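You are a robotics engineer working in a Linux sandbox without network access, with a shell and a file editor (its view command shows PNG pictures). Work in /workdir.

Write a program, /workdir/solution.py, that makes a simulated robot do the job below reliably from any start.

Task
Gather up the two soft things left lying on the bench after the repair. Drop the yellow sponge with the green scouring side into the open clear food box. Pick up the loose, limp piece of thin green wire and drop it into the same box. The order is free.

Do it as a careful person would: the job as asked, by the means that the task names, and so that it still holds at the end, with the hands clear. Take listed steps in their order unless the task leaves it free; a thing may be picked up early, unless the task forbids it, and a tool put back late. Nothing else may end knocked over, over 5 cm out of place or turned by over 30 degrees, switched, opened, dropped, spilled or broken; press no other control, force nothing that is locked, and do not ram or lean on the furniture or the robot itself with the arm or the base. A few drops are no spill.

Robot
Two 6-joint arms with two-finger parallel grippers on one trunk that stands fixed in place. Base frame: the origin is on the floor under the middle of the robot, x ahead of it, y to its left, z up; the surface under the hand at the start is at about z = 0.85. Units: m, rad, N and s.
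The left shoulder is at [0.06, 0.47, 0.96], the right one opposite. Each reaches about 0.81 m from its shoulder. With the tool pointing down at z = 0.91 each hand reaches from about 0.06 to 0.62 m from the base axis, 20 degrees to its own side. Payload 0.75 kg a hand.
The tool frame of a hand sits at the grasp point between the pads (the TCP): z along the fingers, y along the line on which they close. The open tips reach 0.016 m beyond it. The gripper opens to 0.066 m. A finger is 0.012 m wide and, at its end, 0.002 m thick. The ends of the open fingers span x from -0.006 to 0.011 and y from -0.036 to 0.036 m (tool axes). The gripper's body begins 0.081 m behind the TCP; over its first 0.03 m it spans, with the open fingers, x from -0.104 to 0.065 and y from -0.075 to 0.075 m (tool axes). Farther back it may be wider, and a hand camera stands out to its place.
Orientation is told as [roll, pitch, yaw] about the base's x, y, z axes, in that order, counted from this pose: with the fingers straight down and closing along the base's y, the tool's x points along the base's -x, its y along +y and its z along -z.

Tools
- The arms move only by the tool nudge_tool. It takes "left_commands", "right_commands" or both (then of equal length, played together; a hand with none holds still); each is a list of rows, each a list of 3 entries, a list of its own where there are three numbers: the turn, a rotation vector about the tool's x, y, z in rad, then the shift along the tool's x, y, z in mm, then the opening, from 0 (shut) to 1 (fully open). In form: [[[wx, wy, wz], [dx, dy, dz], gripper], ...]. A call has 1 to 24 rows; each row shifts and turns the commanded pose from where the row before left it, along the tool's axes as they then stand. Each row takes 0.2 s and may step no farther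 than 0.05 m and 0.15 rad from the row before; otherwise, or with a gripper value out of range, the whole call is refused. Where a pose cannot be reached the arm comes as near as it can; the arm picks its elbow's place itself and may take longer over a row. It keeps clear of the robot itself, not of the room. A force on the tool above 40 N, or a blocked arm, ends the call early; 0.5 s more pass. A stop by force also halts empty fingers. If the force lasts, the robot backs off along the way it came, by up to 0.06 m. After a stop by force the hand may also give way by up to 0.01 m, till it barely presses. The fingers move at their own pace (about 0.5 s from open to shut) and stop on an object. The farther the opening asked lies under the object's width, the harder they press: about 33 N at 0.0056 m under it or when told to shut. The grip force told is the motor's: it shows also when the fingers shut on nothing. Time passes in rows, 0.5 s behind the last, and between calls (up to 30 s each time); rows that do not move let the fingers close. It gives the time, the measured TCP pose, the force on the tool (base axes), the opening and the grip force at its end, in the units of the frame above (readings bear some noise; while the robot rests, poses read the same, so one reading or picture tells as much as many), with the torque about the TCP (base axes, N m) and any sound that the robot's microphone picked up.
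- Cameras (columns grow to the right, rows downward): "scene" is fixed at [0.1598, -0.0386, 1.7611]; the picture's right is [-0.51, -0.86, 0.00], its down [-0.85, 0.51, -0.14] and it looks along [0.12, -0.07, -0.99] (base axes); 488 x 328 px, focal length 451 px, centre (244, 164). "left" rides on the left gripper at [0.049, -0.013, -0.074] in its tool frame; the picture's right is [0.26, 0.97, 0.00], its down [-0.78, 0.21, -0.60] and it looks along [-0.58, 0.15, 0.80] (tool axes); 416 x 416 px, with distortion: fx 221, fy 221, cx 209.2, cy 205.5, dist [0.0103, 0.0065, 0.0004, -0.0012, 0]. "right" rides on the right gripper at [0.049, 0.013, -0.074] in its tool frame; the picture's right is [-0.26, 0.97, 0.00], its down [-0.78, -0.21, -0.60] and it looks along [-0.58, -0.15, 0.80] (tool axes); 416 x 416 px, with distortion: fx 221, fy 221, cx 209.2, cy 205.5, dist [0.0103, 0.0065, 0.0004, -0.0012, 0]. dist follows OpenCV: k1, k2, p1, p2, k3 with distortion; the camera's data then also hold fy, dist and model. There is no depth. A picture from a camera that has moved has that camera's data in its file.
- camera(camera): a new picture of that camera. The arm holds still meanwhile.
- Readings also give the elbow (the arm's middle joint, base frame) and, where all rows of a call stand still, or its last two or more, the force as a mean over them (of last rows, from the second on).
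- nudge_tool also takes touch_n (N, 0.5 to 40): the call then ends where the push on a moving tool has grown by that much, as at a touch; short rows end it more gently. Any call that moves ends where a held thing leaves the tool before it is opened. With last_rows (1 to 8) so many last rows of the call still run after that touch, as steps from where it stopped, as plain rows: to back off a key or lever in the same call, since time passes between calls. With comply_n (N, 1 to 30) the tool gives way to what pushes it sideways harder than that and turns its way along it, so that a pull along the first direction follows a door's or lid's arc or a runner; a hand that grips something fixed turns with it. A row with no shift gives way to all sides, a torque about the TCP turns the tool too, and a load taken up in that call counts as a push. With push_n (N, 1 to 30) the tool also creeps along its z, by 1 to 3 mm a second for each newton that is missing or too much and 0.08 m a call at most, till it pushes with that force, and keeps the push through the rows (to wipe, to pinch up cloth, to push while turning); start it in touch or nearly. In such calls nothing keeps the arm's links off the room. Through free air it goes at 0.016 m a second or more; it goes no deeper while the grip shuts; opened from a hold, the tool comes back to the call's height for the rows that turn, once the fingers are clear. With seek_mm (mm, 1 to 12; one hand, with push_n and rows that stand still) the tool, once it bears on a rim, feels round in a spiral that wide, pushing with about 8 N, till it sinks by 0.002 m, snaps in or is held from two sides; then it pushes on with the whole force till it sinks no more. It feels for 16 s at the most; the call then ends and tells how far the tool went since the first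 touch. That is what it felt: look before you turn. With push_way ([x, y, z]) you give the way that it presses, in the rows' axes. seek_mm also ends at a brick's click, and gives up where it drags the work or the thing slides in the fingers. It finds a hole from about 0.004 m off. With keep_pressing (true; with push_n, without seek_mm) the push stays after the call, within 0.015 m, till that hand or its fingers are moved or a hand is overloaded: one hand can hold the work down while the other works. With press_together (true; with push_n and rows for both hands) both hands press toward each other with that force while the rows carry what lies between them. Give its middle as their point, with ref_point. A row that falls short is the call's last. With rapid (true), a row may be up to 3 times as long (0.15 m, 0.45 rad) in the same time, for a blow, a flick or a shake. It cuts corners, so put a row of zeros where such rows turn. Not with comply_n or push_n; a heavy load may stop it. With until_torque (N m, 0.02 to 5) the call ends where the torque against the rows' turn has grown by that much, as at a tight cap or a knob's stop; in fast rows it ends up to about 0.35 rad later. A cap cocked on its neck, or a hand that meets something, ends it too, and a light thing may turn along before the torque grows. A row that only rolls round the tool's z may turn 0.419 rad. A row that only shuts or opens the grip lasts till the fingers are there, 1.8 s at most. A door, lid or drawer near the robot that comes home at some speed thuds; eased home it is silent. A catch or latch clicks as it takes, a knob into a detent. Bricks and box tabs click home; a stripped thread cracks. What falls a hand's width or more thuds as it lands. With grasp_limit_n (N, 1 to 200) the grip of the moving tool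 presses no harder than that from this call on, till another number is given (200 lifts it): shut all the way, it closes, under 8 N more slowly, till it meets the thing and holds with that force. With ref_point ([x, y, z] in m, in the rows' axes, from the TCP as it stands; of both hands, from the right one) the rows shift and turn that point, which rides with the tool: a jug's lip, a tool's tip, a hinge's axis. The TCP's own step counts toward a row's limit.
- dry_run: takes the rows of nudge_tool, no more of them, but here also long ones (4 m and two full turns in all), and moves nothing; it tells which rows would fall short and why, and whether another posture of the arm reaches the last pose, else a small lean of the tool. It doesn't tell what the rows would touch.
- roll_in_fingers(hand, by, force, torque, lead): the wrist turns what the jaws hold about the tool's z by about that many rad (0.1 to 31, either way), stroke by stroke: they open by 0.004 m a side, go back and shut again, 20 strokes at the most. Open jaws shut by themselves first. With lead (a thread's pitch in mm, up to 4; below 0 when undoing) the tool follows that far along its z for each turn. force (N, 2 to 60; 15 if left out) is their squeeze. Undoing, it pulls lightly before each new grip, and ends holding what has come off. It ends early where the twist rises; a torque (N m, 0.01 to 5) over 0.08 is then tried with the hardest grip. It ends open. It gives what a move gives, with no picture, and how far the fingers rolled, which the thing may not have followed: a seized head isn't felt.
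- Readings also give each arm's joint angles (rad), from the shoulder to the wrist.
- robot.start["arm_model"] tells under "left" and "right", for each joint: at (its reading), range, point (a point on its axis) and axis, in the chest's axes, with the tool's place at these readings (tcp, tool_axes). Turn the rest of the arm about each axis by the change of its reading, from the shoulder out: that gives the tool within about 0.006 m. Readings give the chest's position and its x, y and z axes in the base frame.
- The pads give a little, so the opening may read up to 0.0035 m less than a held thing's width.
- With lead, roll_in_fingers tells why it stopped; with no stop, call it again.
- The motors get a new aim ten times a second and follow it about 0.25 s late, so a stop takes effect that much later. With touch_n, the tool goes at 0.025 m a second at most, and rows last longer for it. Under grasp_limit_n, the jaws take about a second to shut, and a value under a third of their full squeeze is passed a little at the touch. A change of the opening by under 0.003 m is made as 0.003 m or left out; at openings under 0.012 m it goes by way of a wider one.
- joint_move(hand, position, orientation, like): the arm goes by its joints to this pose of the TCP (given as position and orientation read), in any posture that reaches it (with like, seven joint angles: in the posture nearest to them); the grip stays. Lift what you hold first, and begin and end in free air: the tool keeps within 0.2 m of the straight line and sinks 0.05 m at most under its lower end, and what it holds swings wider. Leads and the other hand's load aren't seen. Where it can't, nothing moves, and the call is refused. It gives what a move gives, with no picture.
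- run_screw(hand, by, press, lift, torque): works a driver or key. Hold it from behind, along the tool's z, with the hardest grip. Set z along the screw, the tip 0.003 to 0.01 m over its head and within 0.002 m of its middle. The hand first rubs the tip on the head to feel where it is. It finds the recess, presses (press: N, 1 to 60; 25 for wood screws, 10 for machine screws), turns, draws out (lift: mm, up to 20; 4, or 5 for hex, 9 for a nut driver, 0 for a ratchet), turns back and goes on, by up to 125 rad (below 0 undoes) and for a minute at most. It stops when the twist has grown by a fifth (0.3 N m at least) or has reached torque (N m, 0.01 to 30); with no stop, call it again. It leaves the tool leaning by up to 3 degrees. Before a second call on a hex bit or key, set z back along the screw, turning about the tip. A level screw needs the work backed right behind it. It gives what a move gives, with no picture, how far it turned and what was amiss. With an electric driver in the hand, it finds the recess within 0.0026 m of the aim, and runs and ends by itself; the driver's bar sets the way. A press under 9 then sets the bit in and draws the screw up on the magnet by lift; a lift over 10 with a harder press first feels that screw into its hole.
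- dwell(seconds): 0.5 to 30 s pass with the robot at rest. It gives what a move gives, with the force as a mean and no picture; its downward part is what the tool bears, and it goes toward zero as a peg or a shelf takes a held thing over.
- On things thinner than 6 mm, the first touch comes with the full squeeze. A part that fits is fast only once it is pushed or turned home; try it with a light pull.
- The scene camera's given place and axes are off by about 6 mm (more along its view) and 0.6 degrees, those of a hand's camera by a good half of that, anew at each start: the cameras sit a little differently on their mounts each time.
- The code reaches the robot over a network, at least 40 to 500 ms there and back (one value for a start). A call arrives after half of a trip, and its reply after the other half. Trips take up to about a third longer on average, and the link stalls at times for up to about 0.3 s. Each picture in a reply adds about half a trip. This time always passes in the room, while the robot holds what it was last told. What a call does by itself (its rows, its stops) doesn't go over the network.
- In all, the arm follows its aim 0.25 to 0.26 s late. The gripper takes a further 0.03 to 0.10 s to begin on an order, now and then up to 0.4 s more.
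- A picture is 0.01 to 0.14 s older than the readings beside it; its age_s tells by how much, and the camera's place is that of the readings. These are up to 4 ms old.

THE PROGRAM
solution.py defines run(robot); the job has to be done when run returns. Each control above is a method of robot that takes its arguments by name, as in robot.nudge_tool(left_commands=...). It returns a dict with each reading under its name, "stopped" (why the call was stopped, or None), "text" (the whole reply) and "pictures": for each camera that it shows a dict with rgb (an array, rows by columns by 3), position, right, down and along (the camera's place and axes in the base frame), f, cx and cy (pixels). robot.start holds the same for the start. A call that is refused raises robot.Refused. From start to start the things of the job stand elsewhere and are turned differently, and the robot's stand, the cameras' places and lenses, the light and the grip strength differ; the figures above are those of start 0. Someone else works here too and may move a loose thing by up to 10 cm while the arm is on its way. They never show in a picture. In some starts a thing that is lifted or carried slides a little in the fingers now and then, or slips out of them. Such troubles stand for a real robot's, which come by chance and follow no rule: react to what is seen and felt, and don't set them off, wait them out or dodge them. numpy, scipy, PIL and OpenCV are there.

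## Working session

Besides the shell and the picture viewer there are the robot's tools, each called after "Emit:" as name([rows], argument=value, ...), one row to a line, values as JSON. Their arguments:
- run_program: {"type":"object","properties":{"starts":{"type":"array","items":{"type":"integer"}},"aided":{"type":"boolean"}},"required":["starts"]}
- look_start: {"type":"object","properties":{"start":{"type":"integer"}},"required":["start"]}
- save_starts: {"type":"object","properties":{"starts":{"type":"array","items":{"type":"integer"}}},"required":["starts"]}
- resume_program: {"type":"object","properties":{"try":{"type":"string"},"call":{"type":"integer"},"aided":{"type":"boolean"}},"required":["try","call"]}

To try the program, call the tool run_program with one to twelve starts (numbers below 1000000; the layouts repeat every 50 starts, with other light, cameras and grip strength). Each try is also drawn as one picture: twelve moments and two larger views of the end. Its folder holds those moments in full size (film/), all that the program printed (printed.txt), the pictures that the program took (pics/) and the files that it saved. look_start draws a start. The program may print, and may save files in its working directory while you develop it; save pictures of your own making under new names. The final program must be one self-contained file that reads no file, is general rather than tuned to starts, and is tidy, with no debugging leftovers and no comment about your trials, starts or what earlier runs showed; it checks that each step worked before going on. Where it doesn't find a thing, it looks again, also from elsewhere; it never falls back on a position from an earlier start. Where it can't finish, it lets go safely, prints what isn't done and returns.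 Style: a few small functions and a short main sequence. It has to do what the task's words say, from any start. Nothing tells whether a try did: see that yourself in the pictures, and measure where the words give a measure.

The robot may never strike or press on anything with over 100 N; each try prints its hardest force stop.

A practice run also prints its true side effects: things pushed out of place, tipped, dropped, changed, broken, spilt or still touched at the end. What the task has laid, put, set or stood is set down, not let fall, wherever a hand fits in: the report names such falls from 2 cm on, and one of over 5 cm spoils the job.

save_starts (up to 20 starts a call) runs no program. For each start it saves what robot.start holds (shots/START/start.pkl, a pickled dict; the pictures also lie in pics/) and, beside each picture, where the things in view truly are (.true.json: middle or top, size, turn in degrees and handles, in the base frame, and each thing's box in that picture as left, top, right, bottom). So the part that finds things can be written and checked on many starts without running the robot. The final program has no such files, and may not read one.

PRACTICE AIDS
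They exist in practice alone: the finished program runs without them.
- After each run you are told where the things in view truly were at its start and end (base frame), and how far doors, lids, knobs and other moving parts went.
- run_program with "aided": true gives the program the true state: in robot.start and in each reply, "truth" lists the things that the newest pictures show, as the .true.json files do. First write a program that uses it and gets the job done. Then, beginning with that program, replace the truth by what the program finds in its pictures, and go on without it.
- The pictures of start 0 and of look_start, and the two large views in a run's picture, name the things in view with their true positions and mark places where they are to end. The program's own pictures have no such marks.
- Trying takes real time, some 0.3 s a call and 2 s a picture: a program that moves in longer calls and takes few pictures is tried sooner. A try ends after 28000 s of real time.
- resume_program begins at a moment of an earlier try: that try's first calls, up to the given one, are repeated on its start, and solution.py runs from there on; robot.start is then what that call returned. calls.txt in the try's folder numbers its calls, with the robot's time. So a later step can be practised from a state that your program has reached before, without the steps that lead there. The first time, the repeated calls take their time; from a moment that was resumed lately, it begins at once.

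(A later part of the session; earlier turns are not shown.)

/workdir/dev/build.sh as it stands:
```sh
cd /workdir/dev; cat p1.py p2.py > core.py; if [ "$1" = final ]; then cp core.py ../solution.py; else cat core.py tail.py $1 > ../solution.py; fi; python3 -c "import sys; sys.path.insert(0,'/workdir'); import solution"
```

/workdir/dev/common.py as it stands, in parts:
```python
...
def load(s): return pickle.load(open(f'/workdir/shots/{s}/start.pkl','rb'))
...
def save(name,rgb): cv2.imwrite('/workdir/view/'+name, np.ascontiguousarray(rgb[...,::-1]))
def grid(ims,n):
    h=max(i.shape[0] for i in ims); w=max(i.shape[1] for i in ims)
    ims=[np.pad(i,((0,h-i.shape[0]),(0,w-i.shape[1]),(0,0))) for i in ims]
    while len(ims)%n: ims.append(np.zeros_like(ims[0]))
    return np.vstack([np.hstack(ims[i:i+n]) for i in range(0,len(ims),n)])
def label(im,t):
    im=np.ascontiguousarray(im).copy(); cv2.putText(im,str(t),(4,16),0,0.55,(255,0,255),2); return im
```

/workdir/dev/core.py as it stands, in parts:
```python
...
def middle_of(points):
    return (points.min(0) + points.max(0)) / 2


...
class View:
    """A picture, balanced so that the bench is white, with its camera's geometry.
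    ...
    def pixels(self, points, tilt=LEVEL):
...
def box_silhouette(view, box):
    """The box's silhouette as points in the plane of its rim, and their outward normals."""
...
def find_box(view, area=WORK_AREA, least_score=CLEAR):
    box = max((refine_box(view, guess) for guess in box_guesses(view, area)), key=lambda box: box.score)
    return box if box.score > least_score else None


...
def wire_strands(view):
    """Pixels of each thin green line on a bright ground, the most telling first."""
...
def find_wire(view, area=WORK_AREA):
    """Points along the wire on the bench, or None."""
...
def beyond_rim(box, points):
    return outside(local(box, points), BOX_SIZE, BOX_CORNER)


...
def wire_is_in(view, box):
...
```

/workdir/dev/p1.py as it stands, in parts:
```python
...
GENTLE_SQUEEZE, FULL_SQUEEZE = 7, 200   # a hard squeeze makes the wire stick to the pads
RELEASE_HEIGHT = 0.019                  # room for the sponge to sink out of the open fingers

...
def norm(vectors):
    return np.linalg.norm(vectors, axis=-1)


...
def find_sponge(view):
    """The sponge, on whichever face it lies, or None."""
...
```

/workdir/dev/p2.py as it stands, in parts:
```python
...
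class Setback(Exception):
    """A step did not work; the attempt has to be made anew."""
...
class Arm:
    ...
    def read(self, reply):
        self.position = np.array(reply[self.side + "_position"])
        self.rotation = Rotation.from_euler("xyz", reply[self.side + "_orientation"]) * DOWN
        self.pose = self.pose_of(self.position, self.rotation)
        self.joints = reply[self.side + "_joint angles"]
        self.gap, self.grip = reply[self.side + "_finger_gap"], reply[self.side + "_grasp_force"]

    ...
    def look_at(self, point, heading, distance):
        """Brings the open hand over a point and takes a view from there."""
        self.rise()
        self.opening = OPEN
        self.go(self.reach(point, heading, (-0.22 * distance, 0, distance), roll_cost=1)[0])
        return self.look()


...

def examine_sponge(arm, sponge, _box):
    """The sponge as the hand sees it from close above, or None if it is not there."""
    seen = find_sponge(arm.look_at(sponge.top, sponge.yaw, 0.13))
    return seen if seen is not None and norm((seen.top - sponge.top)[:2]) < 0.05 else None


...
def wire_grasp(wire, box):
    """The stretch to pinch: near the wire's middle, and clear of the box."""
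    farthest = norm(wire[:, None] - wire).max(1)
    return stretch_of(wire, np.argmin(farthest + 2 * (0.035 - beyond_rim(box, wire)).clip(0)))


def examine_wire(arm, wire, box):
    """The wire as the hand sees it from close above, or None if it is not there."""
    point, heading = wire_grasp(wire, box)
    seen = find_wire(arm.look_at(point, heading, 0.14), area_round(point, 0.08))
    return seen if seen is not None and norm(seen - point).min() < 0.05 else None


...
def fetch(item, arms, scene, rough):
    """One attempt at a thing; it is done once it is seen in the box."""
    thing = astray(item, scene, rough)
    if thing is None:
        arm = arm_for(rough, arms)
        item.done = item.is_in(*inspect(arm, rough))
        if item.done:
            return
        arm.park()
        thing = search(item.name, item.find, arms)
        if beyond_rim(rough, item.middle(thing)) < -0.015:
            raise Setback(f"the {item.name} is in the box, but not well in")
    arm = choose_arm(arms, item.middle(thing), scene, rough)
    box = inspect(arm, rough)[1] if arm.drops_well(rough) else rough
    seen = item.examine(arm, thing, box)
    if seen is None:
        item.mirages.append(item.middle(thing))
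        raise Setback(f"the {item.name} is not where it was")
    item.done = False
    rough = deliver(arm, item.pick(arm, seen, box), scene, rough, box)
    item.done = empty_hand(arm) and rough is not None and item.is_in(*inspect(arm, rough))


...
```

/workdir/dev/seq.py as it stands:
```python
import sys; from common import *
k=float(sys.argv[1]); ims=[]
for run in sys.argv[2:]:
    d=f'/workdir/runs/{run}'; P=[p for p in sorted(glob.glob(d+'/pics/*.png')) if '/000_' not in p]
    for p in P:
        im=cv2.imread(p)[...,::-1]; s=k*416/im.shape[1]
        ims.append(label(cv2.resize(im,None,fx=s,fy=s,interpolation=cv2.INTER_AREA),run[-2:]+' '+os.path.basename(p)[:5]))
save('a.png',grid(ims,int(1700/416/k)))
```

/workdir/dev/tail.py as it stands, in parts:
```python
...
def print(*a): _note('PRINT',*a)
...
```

Emit:
run_program(starts=[7021,7022,7023,7024,7025,7026,7027,7028,7029,7030,7031,7032])

```text
start 7021: the program ran to its end; ended at 120 s after 85 calls; force stops 0; side effects: none; picture: runs/052_start7021/film.png
truly, at the start (base frame, m): sponge middle [0.33, -0.28, 0.866]; food box middle [0.368, 0.002, 0.88], turned 3.0 degrees; green wire middle [0.513, -0.168, 0.851]
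truly, at the end (base frame, m): sponge middle [0.377, 0.002, 0.872]; food box middle [0.368, 0.002, 0.88], turned 3.0 degrees; throttle slider middle [0.587, -0.542, 0.892], slid to -0.0 (shut 0.0, open 0.04); transmitter power switch middle [0.595, -0.588, 0.892], slid to 0.0 (shut 0.0, open 0.012); steering wheel middle [0.607, -0.65, 0.894], turned to 45.0 degrees (shut 0.0, open 90.0)
truly, parts that move: front left wheel turns from 0 (shut) to 360 (open) degrees: -0 at the start, -0 to -0 on the way, -0 at the end; suspension arm turns from 0 (shut) to 7 (open) degrees: -0 at the start, -0 to -0 on the way, -0 at the end; servo lead turns from 0 (shut) to 50 (open) degrees: -0 at the start, -0 to -0 on the way, -0 at the end; steering knuckle turns from 0 (shut) to 16 (open) degrees: 0 at the start, 0 to 0 on the way, 0 at the end; front right wheel turns from 0 (shut) to 360 (open) degrees: 0 at the start, 0 to 0 on the way, 0 at the end; servo lead turns from 0 (shut) to 50 (open) degrees: -0 at the start, -0 to -0 on the way, -0 at the end; servo lead turns from 0 (shut) to 50 (open) degrees: 0 at the start, 0 to 0 on the way, 0 at the end; servo lead turns from 0 (shut) to 50 (open) degrees: -0 at the start, -0 to -0 on the way, -0 at the end

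start 7022: the program ran to its end; ended at 88 s after 73 calls; force stops 0; side effects: none; picture: runs/052_start7022/film.png
truly, at the start (base frame, m): sponge middle [0.378, -0.212, 0.866]; food box middle [0.51, -0.019, 0.88], turned -116.0 degrees; green wire middle [0.563, -0.168, 0.851]
truly, at the end (base frame, m): sponge middle [0.511, -0.017, 0.872]; food box middle [0.508, -0.019, 0.88], turned -116.0 degrees; throttle slider middle [0.637, -0.542, 0.892], slid to -0.0 (shut 0.0, open 0.04)
truly, parts that move: front left wheel turns from 0 (shut) to 360 (open) degrees: -0 at the start, -0 to -0 on the way, -0 at the end; suspension arm turns from 0 (shut) to 7 (open) degrees: -0 at the start, -0 to -0 on the way, -0 at the end; servo lead turns from 0 (shut) to 50 (open) degrees: -0 at the start, -0 to -0 on the way, -0 at the end; steering knuckle turns from 0 (shut) to 16 (open) degrees: 0 at the start, 0 to 0 on the way, 0 at the end; front right wheel turns from 0 (shut) to 360 (open) degrees: 0 at the start, 0 to 0 on the way, 0 at the end; pickup wheel turns from 0 (shut) to 360 (open) degrees: -0 at the start, -0 to -0 on the way, -0 at the end; motor fan turns from 0 (shut) to 360 (open) degrees: -0 at the start, -0 to -0 on the way, -0 at the end; pickup wheel turns from 0 (shut) to 360 (open) degrees: -0 at the start, -0 to -0 on the way, -0 at the end

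start 7023: the program ran to its end; ended at 120 s after 72 calls; force stops 0; side effects: none; picture: runs/052_start7023/film.png
truly, at the start (base frame, m): sponge middle [0.392, -0.338, 0.866]; food box middle [0.464, -0.025, 0.88], turned -167.0 degrees; green wire middle [0.563, -0.168, 0.851]
truly, at the end (base frame, m): sponge middle [0.472, -0.025, 0.872]; food box middle [0.464, -0.025, 0.88], turned -167.0 degrees; throttle slider middle [0.637, -0.542, 0.892], slid to -0.0 (shut 0.0, open 0.04)
truly, parts that move: front left wheel turns from 0 (shut) to 360 (open) degrees: -0 at the start, -0 to -0 on the way, -0 at the end; suspension arm turns from 0 (shut) to 7 (open) degrees: -0 at the start, -0 to -0 on the way, -0 at the end; servo lead turns from 0 (shut) to 50 (open) degrees: -0 at the start, -0 to -0 on the way, -0 at the end; servo lead turns from 0 (shut) to 50 (open) degrees: 0 at the start, 0 to 0 on the way, 0 at the end; steering knuckle turns from 0 (shut) to 16 (open) degrees: 0 at the start, 0 to 0 on the way, 0 at the end; front right wheel turns from 0 (shut) to 360 (open) degrees: 0 at the start, 0 to 0 on the way, 0 at the end; pickup wheel turns from 0 (shut) to 360 (open) degrees: -0 at the start, -0 to -0 on the way, -0 at the end; servo lead turns from 0 (shut) to 50 (open) degrees: -0 at the start, -0 to -0 on the way, -0 at the end

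start 7024: the program ran to its end; ended at 92 s after 78 calls; force stops 0; side effects: none; picture: runs/052_start7024/film.png
truly, at the start (base frame, m): sponge middle [0.474, -0.37, 0.866]; food box middle [0.39, -0.216, 0.88], turned -88.0 degrees; used cable tie middle [0.581, 0.563, 0.852], turned -70.0 degrees; used cable tie middle [0.612, 0.552, 0.852], turned -20.0 degrees; used cable tie middle [0.641, 0.542, 0.852], turned 30.0 degrees; spare shock absorber middle [0.605, 0.637, 0.856], turned -78.0 degrees; car stand middle [0.69, 0.43, 0.876], turned 0.0 degrees; throttle slider middle [0.587, -0.592, 0.892], slid to -0.0 (shut 0.0, open 0.04); spare shock absorber middle [0.663, 0.591, 0.856], turned -23.0 degrees; spare wheel middle [0.565, 0.735, 0.863], turned -50.0 degrees; transmitter power switch middle [0.595, -0.638, 0.892], slid to 0.0 (shut 0.0, open 0.012); spare wheel middle [0.645, 0.7, 0.863], turned 30.0 degrees; steering wheel middle [0.607, -0.7, 0.894], turned to 45.0 degrees (shut 0.0, open 90.0); radio transmitter middle [0.646, -0.65, 0.893], turned -90.0 degrees
truly, at the end (base frame, m): sponge middle [0.39, -0.219, 0.871]; food box middle [0.388, -0.217, 0.88], turned -87.0 degrees; throttle slider middle [0.587, -0.592, 0.892], slid to -0.0 (shut 0.0, open 0.04); transmitter power switch middle [0.595, -0.638, 0.892], slid to 0.0 (shut 0.0, open 0.012); used cable tie middle [0.581, 0.563, 0.852], turned -70.0 degrees; spare wheel middle [0.565, 0.735, 0.863], turned -50.0 degrees; steering wheel middle [0.607, -0.7, 0.894], turned to 45.0 degrees (shut 0.0, open 90.0); spare shock absorber middle [0.605, 0.637, 0.856], turned -78.0 degrees; used cable tie middle [0.612, 0.552, 0.852], turned -20.0 degrees
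truly, parts that move: throttle slider slides from 0 (shut) to 40 (open) mm: -0 at the start, -0 to -0 on the way, -0 at the end; transmitter power switch slides from 0 (shut) to 12 (open) mm: 0 at the start, 0 to 0 on the way, 0 at the end; steering wheel turns from 0 (shut) to 90 (open) degrees: 45 at the start, 45 to 45 on the way, 45 at the end; front left wheel turns from 0 (shut) to 360 (open) degrees: -0 at the start, -0 to -0 on the way, -0 at the end; suspension arm turns from 0 (shut) to 7 (open) degrees: -0 at the start, -0 to -0 on the way, -0 at the end; front right wheel turns from 0 (shut) to 360 (open) degrees: 0 at the start, 0 to 0 on the way, 0 at the end; suspension arm turns from 0 (shut) to 7 (open) degrees: -0 at the start, -0 to -0 on the way, -0 at the end; motor fan turns from 0 (shut) to 360 (open) degrees: -0 at the start, -0 to -0 on the way, -0 at the end

start 7025: the program ran to its end; ended at 128 s after 88 calls; force stops 0; side effects: food box was pushed out of place; picture: runs/052_start7025/film.png
truly, at the start (base frame, m): sponge middle [0.392, -0.321, 0.866]; food box middle [0.514, 0.012, 0.88], turned -179.0 degrees; green wire middle [0.563, -0.168, 0.851]
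truly, at the end (base frame, m): sponge middle [0.578, -0.013, 0.872]; food box middle [0.57, -0.014, 0.88], turned -176.0 degrees; green wire middle [0.578, -0.009, 0.855]; throttle slider middle [0.637, -0.542, 0.892], slid to -0.0 (shut 0.0, open 0.04)
truly, parts that move: front left wheel turns from 0 (shut) to 360 (open) degrees: -0 at the start, -0 to -0 on the way, -0 at the end; suspension arm turns from 0 (shut) to 7 (open) degrees: -0 at the start, -0 to -0 on the way, -0 at the end; suspension arm turns from 0 (shut) to 7 (open) degrees: -0 at the start, -0 to -0 on the way, -0 at the end; servo lead turns from 0 (shut) to 50 (open) degrees: -0 at the start, -0 to -0 on the way, -0 at the end; servo lead turns from 0 (shut) to 50 (open) degrees: 0 at the start, 0 to 0 on the way, 0 at the end; steering knuckle turns from 0 (shut) to 16 (open) degrees: 0 at the start, 0 to 0 on the way, 0 at the end; front right wheel turns from 0 (shut) to 360 (open) degrees: 0 at the start, 0 to 0 on the way, 0 at the end; pickup wheel turns from 0 (shut) to 360 (open) degrees: -0 at the start, -0 to -0 on the way, -0 at the end
Starting over: the wire has been moved

start 7026: the program ran to its end; ended at 105 s after 83 calls; force stops 0; side effects: none; picture: runs/052_start7026/film.png
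truly, at the start (base frame, m): sponge middle [0.374, -0.294, 0.866]; food box middle [0.416, 0.024, 0.88], turned 53.0 degrees; green wire middle [0.563, -0.118, 0.851]
truly, at the end (base frame, m): sponge middle [0.417, 0.029, 0.873]; food box middle [0.416, 0.024, 0.88], turned 53.0 degrees
truly, parts that move: front left wheel turns from 0 (shut) to 360 (open) degrees: -0 at the start, -0 to -0 on the way, -0 at the end; suspension arm turns from 0 (shut) to 7 (open) degrees: -0 at the start, -0 to -0 on the way, -0 at the end; servo lead turns from 0 (shut) to 50 (open) degrees: -0 at the start, -0 to -0 on the way, -0 at the end; suspension arm turns from 0 (shut) to 7 (open) degrees: -0 at the start, -0 to -0 on the way, -0 at the end; steering knuckle turns from 0 (shut) to 16 (open) degrees: 0 at the start, 0 to 0 on the way, 0 at the end; front right wheel turns from 0 (shut) to 360 (open) degrees: 0 at the start, 0 to 0 on the way, 0 at the end; battery strap turns from 180 (shut) to 0 (open) degrees: -0 at the start, -0 to -0 on the way, -0 at the end; battery lead turns from 0 (shut) to 30 (open) degrees: -0 at the start, -0 to -0 on the way, -0 at the end

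start 7027: the program ran to its end; ended at 111 s after 77 calls; force stops 0; side effects: none; picture: runs/052_start7027/film.png
truly, at the start (base frame, m): sponge middle [0.334, -0.2, 0.866]; food box middle [0.465, -0.017, 0.88], turned -49.0 degrees; green wire middle [0.513, -0.168, 0.851]
truly, at the end (base frame, m): sponge middle [0.461, -0.013, 0.872]; food box middle [0.465, -0.017, 0.88], turned -49.0 degrees; throttle slider middle [0.587, -0.542, 0.892], slid to -0.0 (shut 0.0, open 0.04); transmitter power switch middle [0.595, -0.588, 0.892], slid to 0.0 (shut 0.0, open 0.012); steering wheel middle [0.607, -0.65, 0.894], turned to 45.0 degrees (shut 0.0, open 90.0)
truly, parts that move: transmitter power switch slides from 0 (shut) to 12 (open) mm: 0 at the start, 0 to 0 on the way, 0 at the end; steering wheel turns from 0 (shut) to 90 (open) degrees: 45 at the start, 45 to 45 on the way, 45 at the end; front left wheel turns from 0 (shut) to 360 (open) degrees: -0 at the start, -0 to -0 on the way, -0 at the end; suspension arm turns from 0 (shut) to 7 (open) degrees: -0 at the start, -0 to -0 on the way, -0 at the end; servo lead turns from 0 (shut) to 50 (open) degrees: -0 at the start, -0 to -0 on the way, -0 at the end; suspension arm turns from 0 (shut) to 7 (open) degrees: -0 at the start, -0 to -0 on the way, -0 at the end; steering knuckle turns from 0 (shut) to 16 (open) degrees: 0 at the start, 0 to 0 on the way, 0 at the end; front right wheel turns from 0 (shut) to 360 (open) degrees: 0 at the start, 0 to 0 on the way, 0 at the end

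start 7028: the program ran to its end; ended at 129 s after 76 calls; force stops 0; side effects: none; picture: runs/052_start7028/film.png
truly, at the start (base frame, m): sponge middle [0.322, -0.274, 0.866]; food box middle [0.313, 0.02, 0.88], turned 109.0 degrees; green wire middle [0.463, -0.218, 0.851]; front left wheel middle [0.637, -0.152, 0.88], turned to -0.0 degrees (shut 0.0, open 360.0); pickup wheel middle [0.693, 0.106, 0.878], turned to -0.0 degrees (shut 0.0, open 360.0); suspension arm middle [0.664, -0.129, 0.874], turned to -0.0 degrees (shut 0.0, open 7.0)
truly, at the end (base frame, m): sponge middle [0.313, 0.026, 0.872]; food box middle [0.313, 0.02, 0.88], turned 109.0 degrees; throttle slider middle [0.537, -0.592, 0.892], slid to -0.0 (shut 0.0, open 0.04); transmitter power switch middle [0.545, -0.638, 0.892], slid to 0.0 (shut 0.0, open 0.012); steering wheel middle [0.557, -0.7, 0.894], turned to 45.0 degrees (shut 0.0, open 90.0); spare shock absorber middle [0.555, 0.637, 0.856], turned -78.0 degrees; radio transmitter middle [0.596, -0.65, 0.893], turned -90.0 degrees; spare wheel middle [0.595, 0.7, 0.863], turned 30.0 degrees
truly, parts that move: front left wheel turns from 0 (shut) to 360 (open) degrees: -0 at the start, -0 to -0 on the way, -0 at the end; pickup wheel turns from 0 (shut) to 360 (open) degrees: -0 at the start, -0 to -0 on the way, -0 at the end; suspension arm turns from 0 (shut) to 7 (open) degrees: -0 at the start, -0 to -0 on the way, -0 at the end; throttle slider slides from 0 (shut) to 40 (open) mm: -0 at the start, -0 to -0 on the way, -0 at the end; steering wheel turns from 0 (shut) to 90 (open) degrees: 45 at the start, 45 to 45 on the way, 45 at the end; front right wheel turns from 0 (shut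) to 360 (open) degrees: 0 at the start, 0 to 0 on the way, 0 at the end; servo lead turns from 0 (shut) to 50 (open) degrees: 0 at the start, 0 to 0 on the way, 0 at the end; servo lead turns from 0 (shut) to 50 (open) degrees: -0 at the start, -0 to -0 on the way, -0 at the end

start 7029: the program ran to its end; ended at 163 s after 133 calls; force stops 0; side effects: none; picture: runs/052_start7029/film.png
truly, at the start (base frame, m): sponge middle [0.361, -0.249, 0.866]; food box middle [0.432, 0.092, 0.88], turned -70.0 degrees; green wire middle [0.513, -0.118, 0.851]
truly, at the end (base frame, m): sponge middle [0.436, 0.085, 0.872]; food box middle [0.432, 0.092, 0.88], turned -70.0 degrees; green wire middle [0.424, 0.089, 0.855]; throttle slider middle [0.587, -0.492, 0.892], slid to -0.0 (shut 0.0, open 0.04); transmitter power switch middle [0.595, -0.538, 0.892], slid to 0.0 (shut 0.0, open 0.012); steering wheel middle [0.607, -0.6, 0.894], turned to 45.0 degrees (shut 0.0, open 90.0)
truly, parts that move: throttle slider slides from 0 (shut) to 40 (open) mm: -0 at the start, -0 to -0 on the way, -0 at the end; steering wheel turns from 0 (shut) to 90 (open) degrees: 45 at the start, 45 to 45 on the way, 45 at the end; front left wheel turns from 0 (shut) to 360 (open) degrees: -0 at the start, -0 to -0 on the way, -0 at the end; steering knuckle turns from 0 (shut) to 16 (open) degrees: 0 at the start, 0 to 0 on the way, 0 at the end; servo lead turns from 0 (shut) to 50 (open) degrees: -0 at the start, -0 to -0 on the way, -0 at the end; servo lead turns from 0 (shut) to 50 (open) degrees: 0 at the start, 0 to 0 on the way, 0 at the end; suspension arm turns from 0 (shut) to 7 (open) degrees: -0 at the start, -0 to -0 on the way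, -0 at the end; motor fan turns from 0 (shut) to 360 (open) degrees: -0 at the start, -0 to -0 on the way, -0 at the end

start 7030: the program ran to its end; ended at 116 s after 74 calls; force stops 0; side effects: none; picture: runs/052_start7030/film.png
truly, at the start (base frame, m): sponge middle [0.48, -0.333, 0.866]; food box middle [0.485, -0.004, 0.88], turned 11.0 degrees; green wire middle [0.563, -0.118, 0.851]
truly, at the end (base frame, m): sponge middle [0.494, -0.003, 0.872]; food box middle [0.485, -0.004, 0.88], turned 11.0 degrees
truly, parts that move: front left wheel turns from 0 (shut) to 360 (open) degrees: -0 at the start, -0 to -0 on the way, -0 at the end; suspension arm turns from 0 (shut) to 7 (open) degrees: -0 at the start, -0 to -0 on the way, -0 at the end; servo lead turns from 0 (shut) to 50 (open) degrees: -0 at the start, -0 to -0 on the way, -0 at the end; suspension arm turns from 0 (shut) to 7 (open) degrees: -0 at the start, -0 to -0 on the way, -0 at the end; steering knuckle turns from 0 (shut) to 16 (open) degrees: 0 at the start, 0 to 0 on the way, 0 at the end; front right wheel turns from 0 (shut) to 360 (open) degrees: 0 at the start, 0 to 0 on the way, 0 at the end; pickup wheel turns from 0 (shut) to 360 (open) degrees: -0 at the start, -0 to -0 on the way, -0 at the end; servo lead turns from 0 (shut) to 50 (open) degrees: -0 at the start, -0 to -0 on the way, -0 at the end

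start 7031: the program ran to its end; ended at 105 s after 76 calls; force stops 0; side effects: none; picture: runs/052_start7031/film.png
truly, at the start (base frame, m): sponge middle [0.457, -0.215, 0.866]; food box middle [0.331, -0.008, 0.88], turned 125.0 degrees; green wire middle [0.463, -0.118, 0.851]; front left wheel middle [0.637, -0.052, 0.88], turned to -0.0 degrees (shut 0.0, open 360.0)
truly, at the end (base frame, m): sponge middle [0.328, -0.004, 0.872]; food box middle [0.331, -0.008, 0.88], turned 125.0 degrees; throttle slider middle [0.537, -0.492, 0.892], slid to -0.0 (shut 0.0, open 0.04); transmitter power switch middle [0.545, -0.538, 0.892], slid to 0.0 (shut 0.0, open 0.012); steering wheel middle [0.557, -0.6, 0.894], turned to 45.0 degrees (shut 0.0, open 90.0); radio transmitter middle [0.596, -0.55, 0.893], turned -90.0 degrees; marker cone middle [0.555, -0.705, 0.871], turned -90.0 degrees; marker cone middle [0.515, -0.775, 0.871], turned -67.0 degrees
truly, parts that move: front left wheel turns from 0 (shut) to 360 (open) degrees: -0 at the start, -0 to -0 on the way, -0 at the end; steering wheel turns from 0 (shut) to 90 (open) degrees: 45 at the start, 45 to 45 on the way, 45 at the end; suspension arm turns from 0 (shut) to 7 (open) degrees: -0 at the start, -0 to -0 on the way, -0 at the end; servo lead turns from 0 (shut) to 50 (open) degrees: -0 at the start, -0 to -0 on the way, -0 at the end; servo lead turns from 0 (shut) to 50 (open) degrees: 0 at the start, 0 to 0 on the way, 0 at the end; servo lead turns from 0 (shut) to 50 (open) degrees: -0 at the start, -0 to -0 on the way, -0 at the end; suspension arm turns from 0 (shut) to 7 (open) degrees: -0 at the start, -0 to -0 on the way, -0 at the end; steering knuckle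 turns from 0 (shut) to 16 (open) degrees: 0 at the start, 0 to 0 on the way, 0 at the end

start 7032: the program ran to its end; ended at 89 s after 76 calls; force stops 0; side effects: none; picture: runs/052_start7032/film.png
truly, at the start (base frame, m): sponge middle [0.382, -0.412, 0.866]; food box middle [0.456, -0.178, 0.88], turned 109.0 degrees; green wire middle [0.563, -0.218, 0.851]
truly, at the end (base frame, m): sponge middle [0.427, -0.247, 0.872]; food box middle [0.427, -0.245, 0.88], turned 110.0 degrees; throttle slider middle [0.637, -0.592, 0.892], slid to -0.0 (shut 0.0, open 0.04)
truly, parts that move: front left wheel turns from 0 (shut) to 360 (open) degrees: -0 at the start, -0 to -0 on the way, -0 at the end; suspension arm turns from 0 (shut) to 7 (open) degrees: -0 at the start, -0 to -0 on the way, -0 at the end; servo lead turns from 0 (shut) to 50 (open) degrees: -0 at the start, -0 to -0 on the way, 0 at the end; front right wheel turns from 0 (shut) to 360 (open) degrees: 0 at the start, 0 to 0 on the way, 0 at the end; motor fan turns from 0 (shut) to 360 (open) degrees: -0 at the start, -0 to -0 on the way, -0 at the end; servo lead turns from 0 (shut) to 50 (open) degrees: -0 at the start, -0 to -0 on the way, -0 at the end; servo lead turns from 0 (shut) to 50 (open) degrees: 0 at the start, 0 to 0 on the way, 0 at the end; servo lead turns from 0 (shut) to 50 (open) degrees: -0 at the start, -0 to -0 on the way, -0 at the end
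```

```bash
cd /workdir/dev; python3 seq.py 0.62 052_start7025; awk '{printf "%s:%s%s ", $1,$2,($4=="camera"?"c":"")}' ../runs/052_start7025/calls.txt
```

```text
1:3.0 2:3.9 3:7.0 4:7.9 5:8.0c 6:13.5 7:13.7c 8:16.4 9:16.6c 10:18.2 11:18.3c 12:19.5 13:20.3 14:21.2 15:21.4c 16:22.4 17:24.8 18:26.9 19:27.9 20:30.4 21:30.6c 22:34.2 23:34.4c 24:35.8 25:36.8 26:37.7 27:39.2 28:40.2 29:41.1 30:43.0 31:44.6 32:44.8c 33:46.6 34:46.7c 35:50.8 36:51.7 37:51.9c 38:57.4 39:57.5c 40:59.3 41:59.5c 42:61.9 43:62.0c 44:64.3 45:68.4 46:69.3 47:69.4c 48:74.8 49:75.0c 50:79.2 51:80.0 52:80.2c 53:85.7 54:85.9c 55:89.2 56:89.3c 57:91.7 58:91.8c 59:92.9 60:93.8 61:93.9c 62:95.4 63:96.2 64:97.1 65:98.0 66:98.8 67:99.0c 68:100.2 69:101.2 70:102.9 71:103.9 72:105.8 73:110.3 74:110.5c 75:111.7 76:112.5 77:113.4 78:114.7 79:115.5 80:117.4 81:118.5 82:119.7 83:120.7 84:122.4 85:122.5c 86:126.8 87:127.7 88:127.8c 
```

View /workdir/view/a.png

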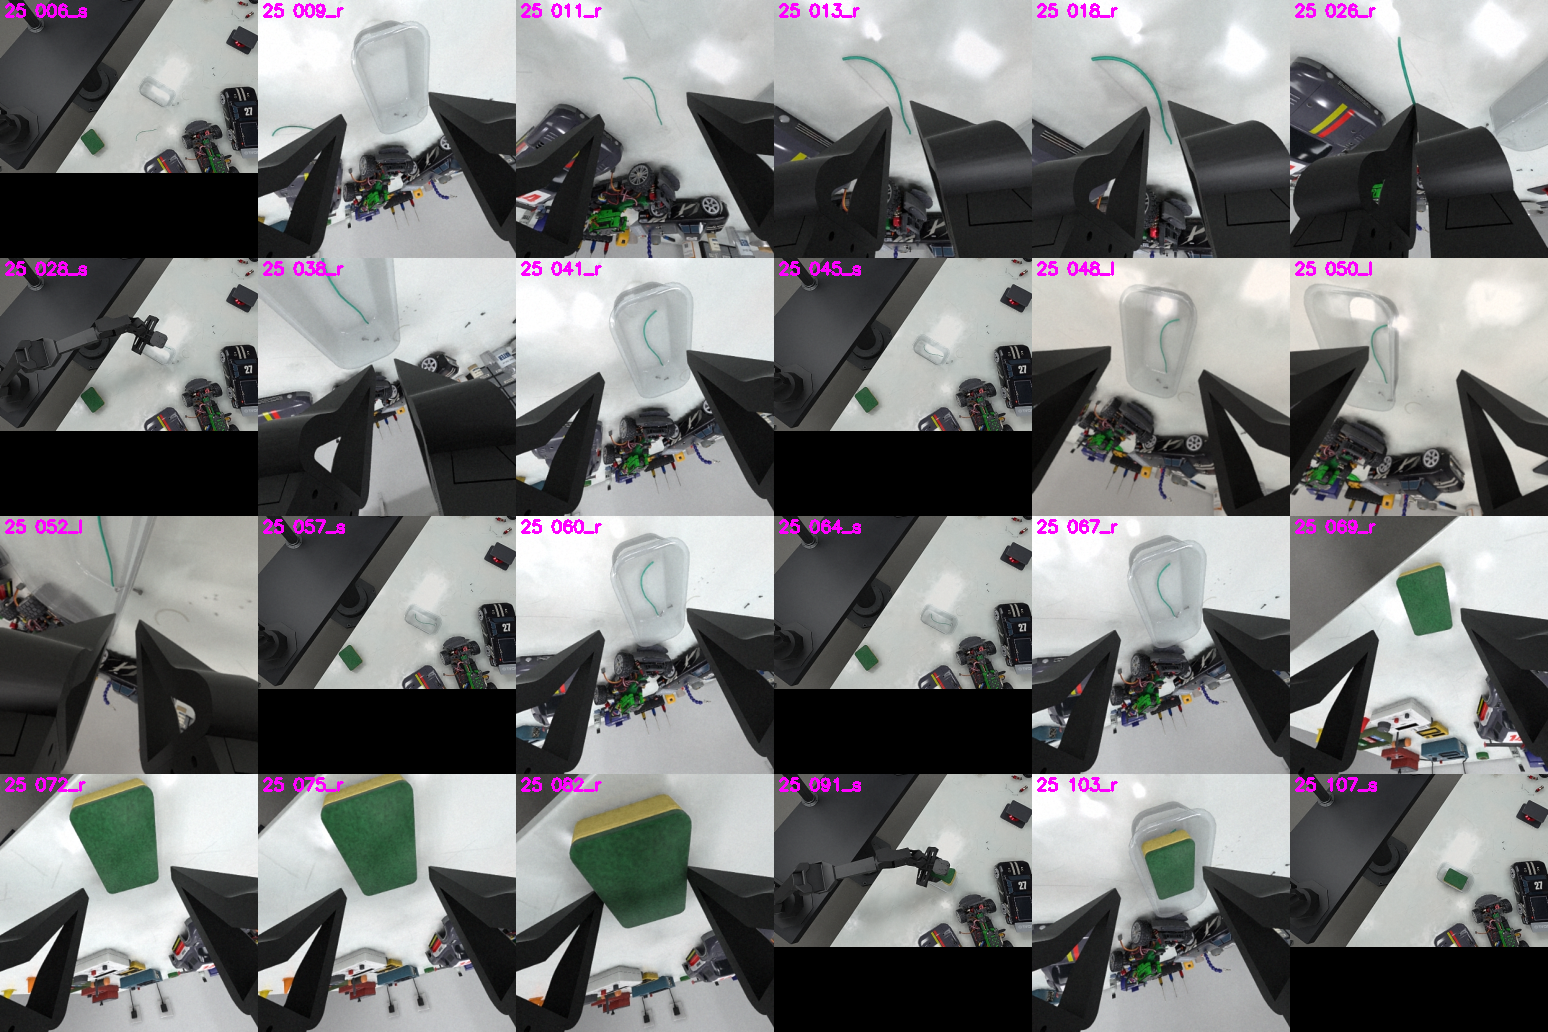

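```bash
cd /workdir/dev; cat > dbg.py <<'E'
import sys; from common import *
import core as S
def pic(run,name):
    d=f'/workdir/runs/{run}/pics/{name}'
    j=json.load(open(d+'.json')); j['rgb']=cv2.imread(d+'.png')[...,::-1]
    return j
def view(run,n):
    p=pic(run,n); piv=None
    if 'scene' not in n:
        s=1 if 'left' in n else -1
        T=np.array([[0.26*s,0.97,0],[-0.78,0.21*s,-0.60],[-0.58,0.15*s,0.8]])
        A=np.array([p['right'],p['down'],p['along']]); R=A.T@T
        piv=np.array(p['position'])-R@[0.049,-0.013*s,-0.074]
    return p,S.View(p,piv)
if __name__=='__main__':
  run=sys.argv[1]; ims=[]
  for n in sys.argv[2:]:
    p,v=view(run,n)
    b=S.find_box(v,least_score=-1); w=S.find_wire(v)
    print(n,np.round(b.top,3),round(np.degrees(b.yaw)),round(b.score,2),'wire_in',S.wire_is_in(v,b),None if w is None else (np.round(S.middle_of(w),3),round(float(S.beyond_rim(b,S.middle_of(w))),3)))
    k=5 if 'scene' in n else 1
    im=cv2.resize(np.ascontiguousarray(p['rgb']),None,fx=k,fy=k,interpolation=cv2.INTER_CUBIC)
    for q in v.pixels(S.box_silhouette(v,b)[0],b.tilt): cv2.circle(im,tuple(np.round((q+.5)*k).astype(int)),1,(255,0,0),-1)
    for st in S.wire_strands(v):
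        for q in st: cv2.circle(im,tuple(np.round((q+.5)*k).astype(int)),0 if k==1 else 1,(0,0,255),-1)
    if k>1:
        c=np.round(v.pixels(b.top[None])[0]*k).astype(int)+208; im=np.pad(im,((208,208),(208,208),(0,0)))[c[1]-208:c[1]+208,c[0]-208:c[0]+208]
    ims.append(label(im,n))
  save('a.png',grid(ims,min(4,len(ims))))
E
python3 dbg.py 052_start7025 006_scene 041_right 045_scene 048_left 050_left 057_scene 060_right 064_scene
```

```text
006_scene [0.513 0.005 0.908] 0 1.0 wire_in False (array([ 0.57 , -0.177,  0.85 ]), 0.137)
041_right [0.523 0.005 0.911] 2 0.74 wire_in True (array([0.527, 0.014, 0.85 ]), -0.036)
045_scene [0.513 0.005 0.908] 0 1.0 wire_in False (array([0.513, 0.055, 0.85 ]), 0.005)
048_left [0.516 0.011 0.911] 6 0.96 wire_in True (array([0.539, 0.016, 0.85 ]), -0.043)
050_left [0.524 0.007 0.909] 7 0.65 wire_in True (array([0.543, 0.016, 0.85 ]), -0.038)
057_scene [ 0.569 -0.022  0.908] 4 0.96 wire_in True (array([ 0.581, -0.014,  0.85 ]), -0.038)
060_right [ 0.58  -0.022  0.911] 5 0.77 wire_in True (array([ 0.584, -0.011,  0.85 ]), -0.035)
064_scene [ 0.569 -0.022  0.908] 4 0.96 wire_in True (array([ 0.582, -0.014,  0.85 ]), -0.038)
```

View /workdir/view/a.png

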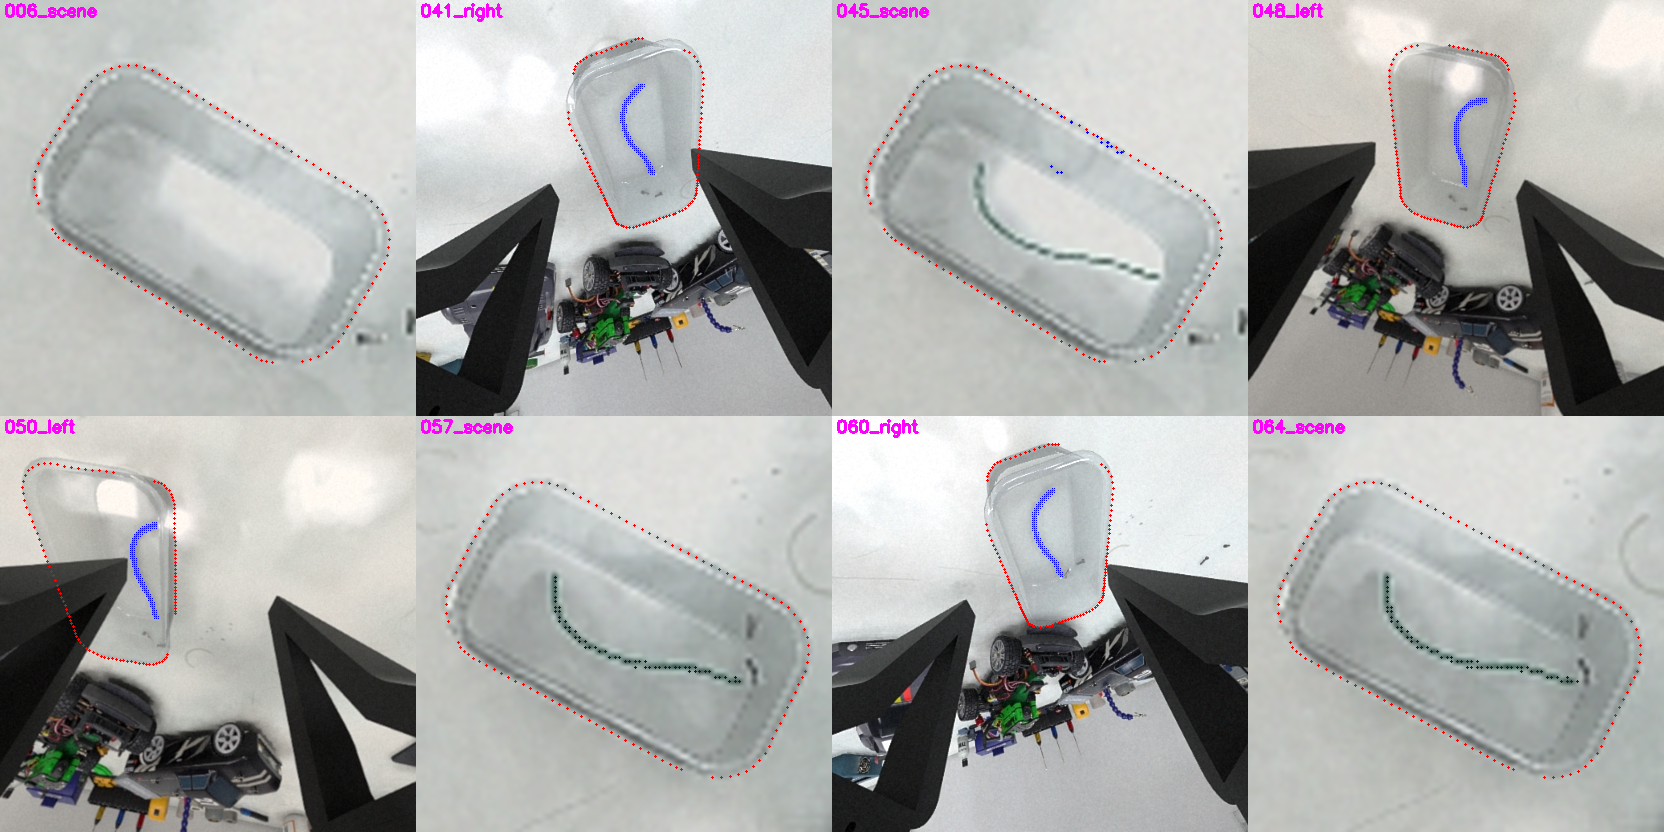

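```bash
cd /workdir/dev; cp ../solution.py solution_052.py; python3 - <<'E'
def sub(s,a,b):
    assert s.count(a)==1,(s.count(a),a)
    return s.replace(a,b)
s=open('p2.py').read()
s=sub(s,'''def examine_sponge(arm, sponge, _box):
    """The sponge as the hand sees it from close above, or None if it is not there."""
    seen = find_sponge(arm.look_at(sponge.top, sponge.yaw, 0.13))
    return seen if seen is not None and norm((seen.top - sponge.top)[:2]) < 0.05 else None
''','''def examine_sponge(arm, sponge, box):
    """The sponge as the hand sees it from close above, or None unless it lies there, beside the box."""
    seen = find_sponge(arm.look_at(sponge.top, sponge.yaw, 0.13))
    there = seen is not None and norm((seen.top - sponge.top)[:2]) < 0.05
    return seen if there and beyond_rim(box, seen.top) > BOX_BERTH else None
''')
s=sub(s,'''    """The wire as the hand sees it from close above, or None if it is not there."""''','''    """The wire as the hand sees it from close above, or None unless it lies there, beside the box."""''')
s=sub(s,'''    return seen if seen is not None and norm(seen - point).min() < 0.05 else None
''','''    there = seen is not None and norm(seen - point).min() < 0.05
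    return seen if there and beyond_rim(box, wire_grasp(seen, box)[0]) > BOX_BERTH else None
''')
s=sub(s,'''raise Setback(f"the {item.name} is not where it was")''','''raise Setback(f"the {item.name} does not lie where it was sighted")''')
open('p2.py','w').write(s)
s=open('p1.py').read()
s=sub(s,'''RELEASE_HEIGHT = 0.019''','''BOX_BERTH = 0.015                       # nothing is gripped nearer to the box, which would be pushed
RELEASE_HEIGHT = 0.019''')
open('p1.py','w').write(s)
E
sh build.sh final; python3 chk.py 052
```

```text
052_start7021 9 scene pics 
052_start7022 5 scene pics 
052_start7023 5 scene pics 
052_start7024 5 scene pics 
052_start7025 7 scene pics the wire has been moved
052_start7026 5 scene pics 
052_start7027 7 scene pics 
052_start7028 5 scene pics 
052_start7029 9 scene pics 
052_start7030 5 scene pics 
052_start7031 5 scene pics 
052_start7032 7 scene pics 
```

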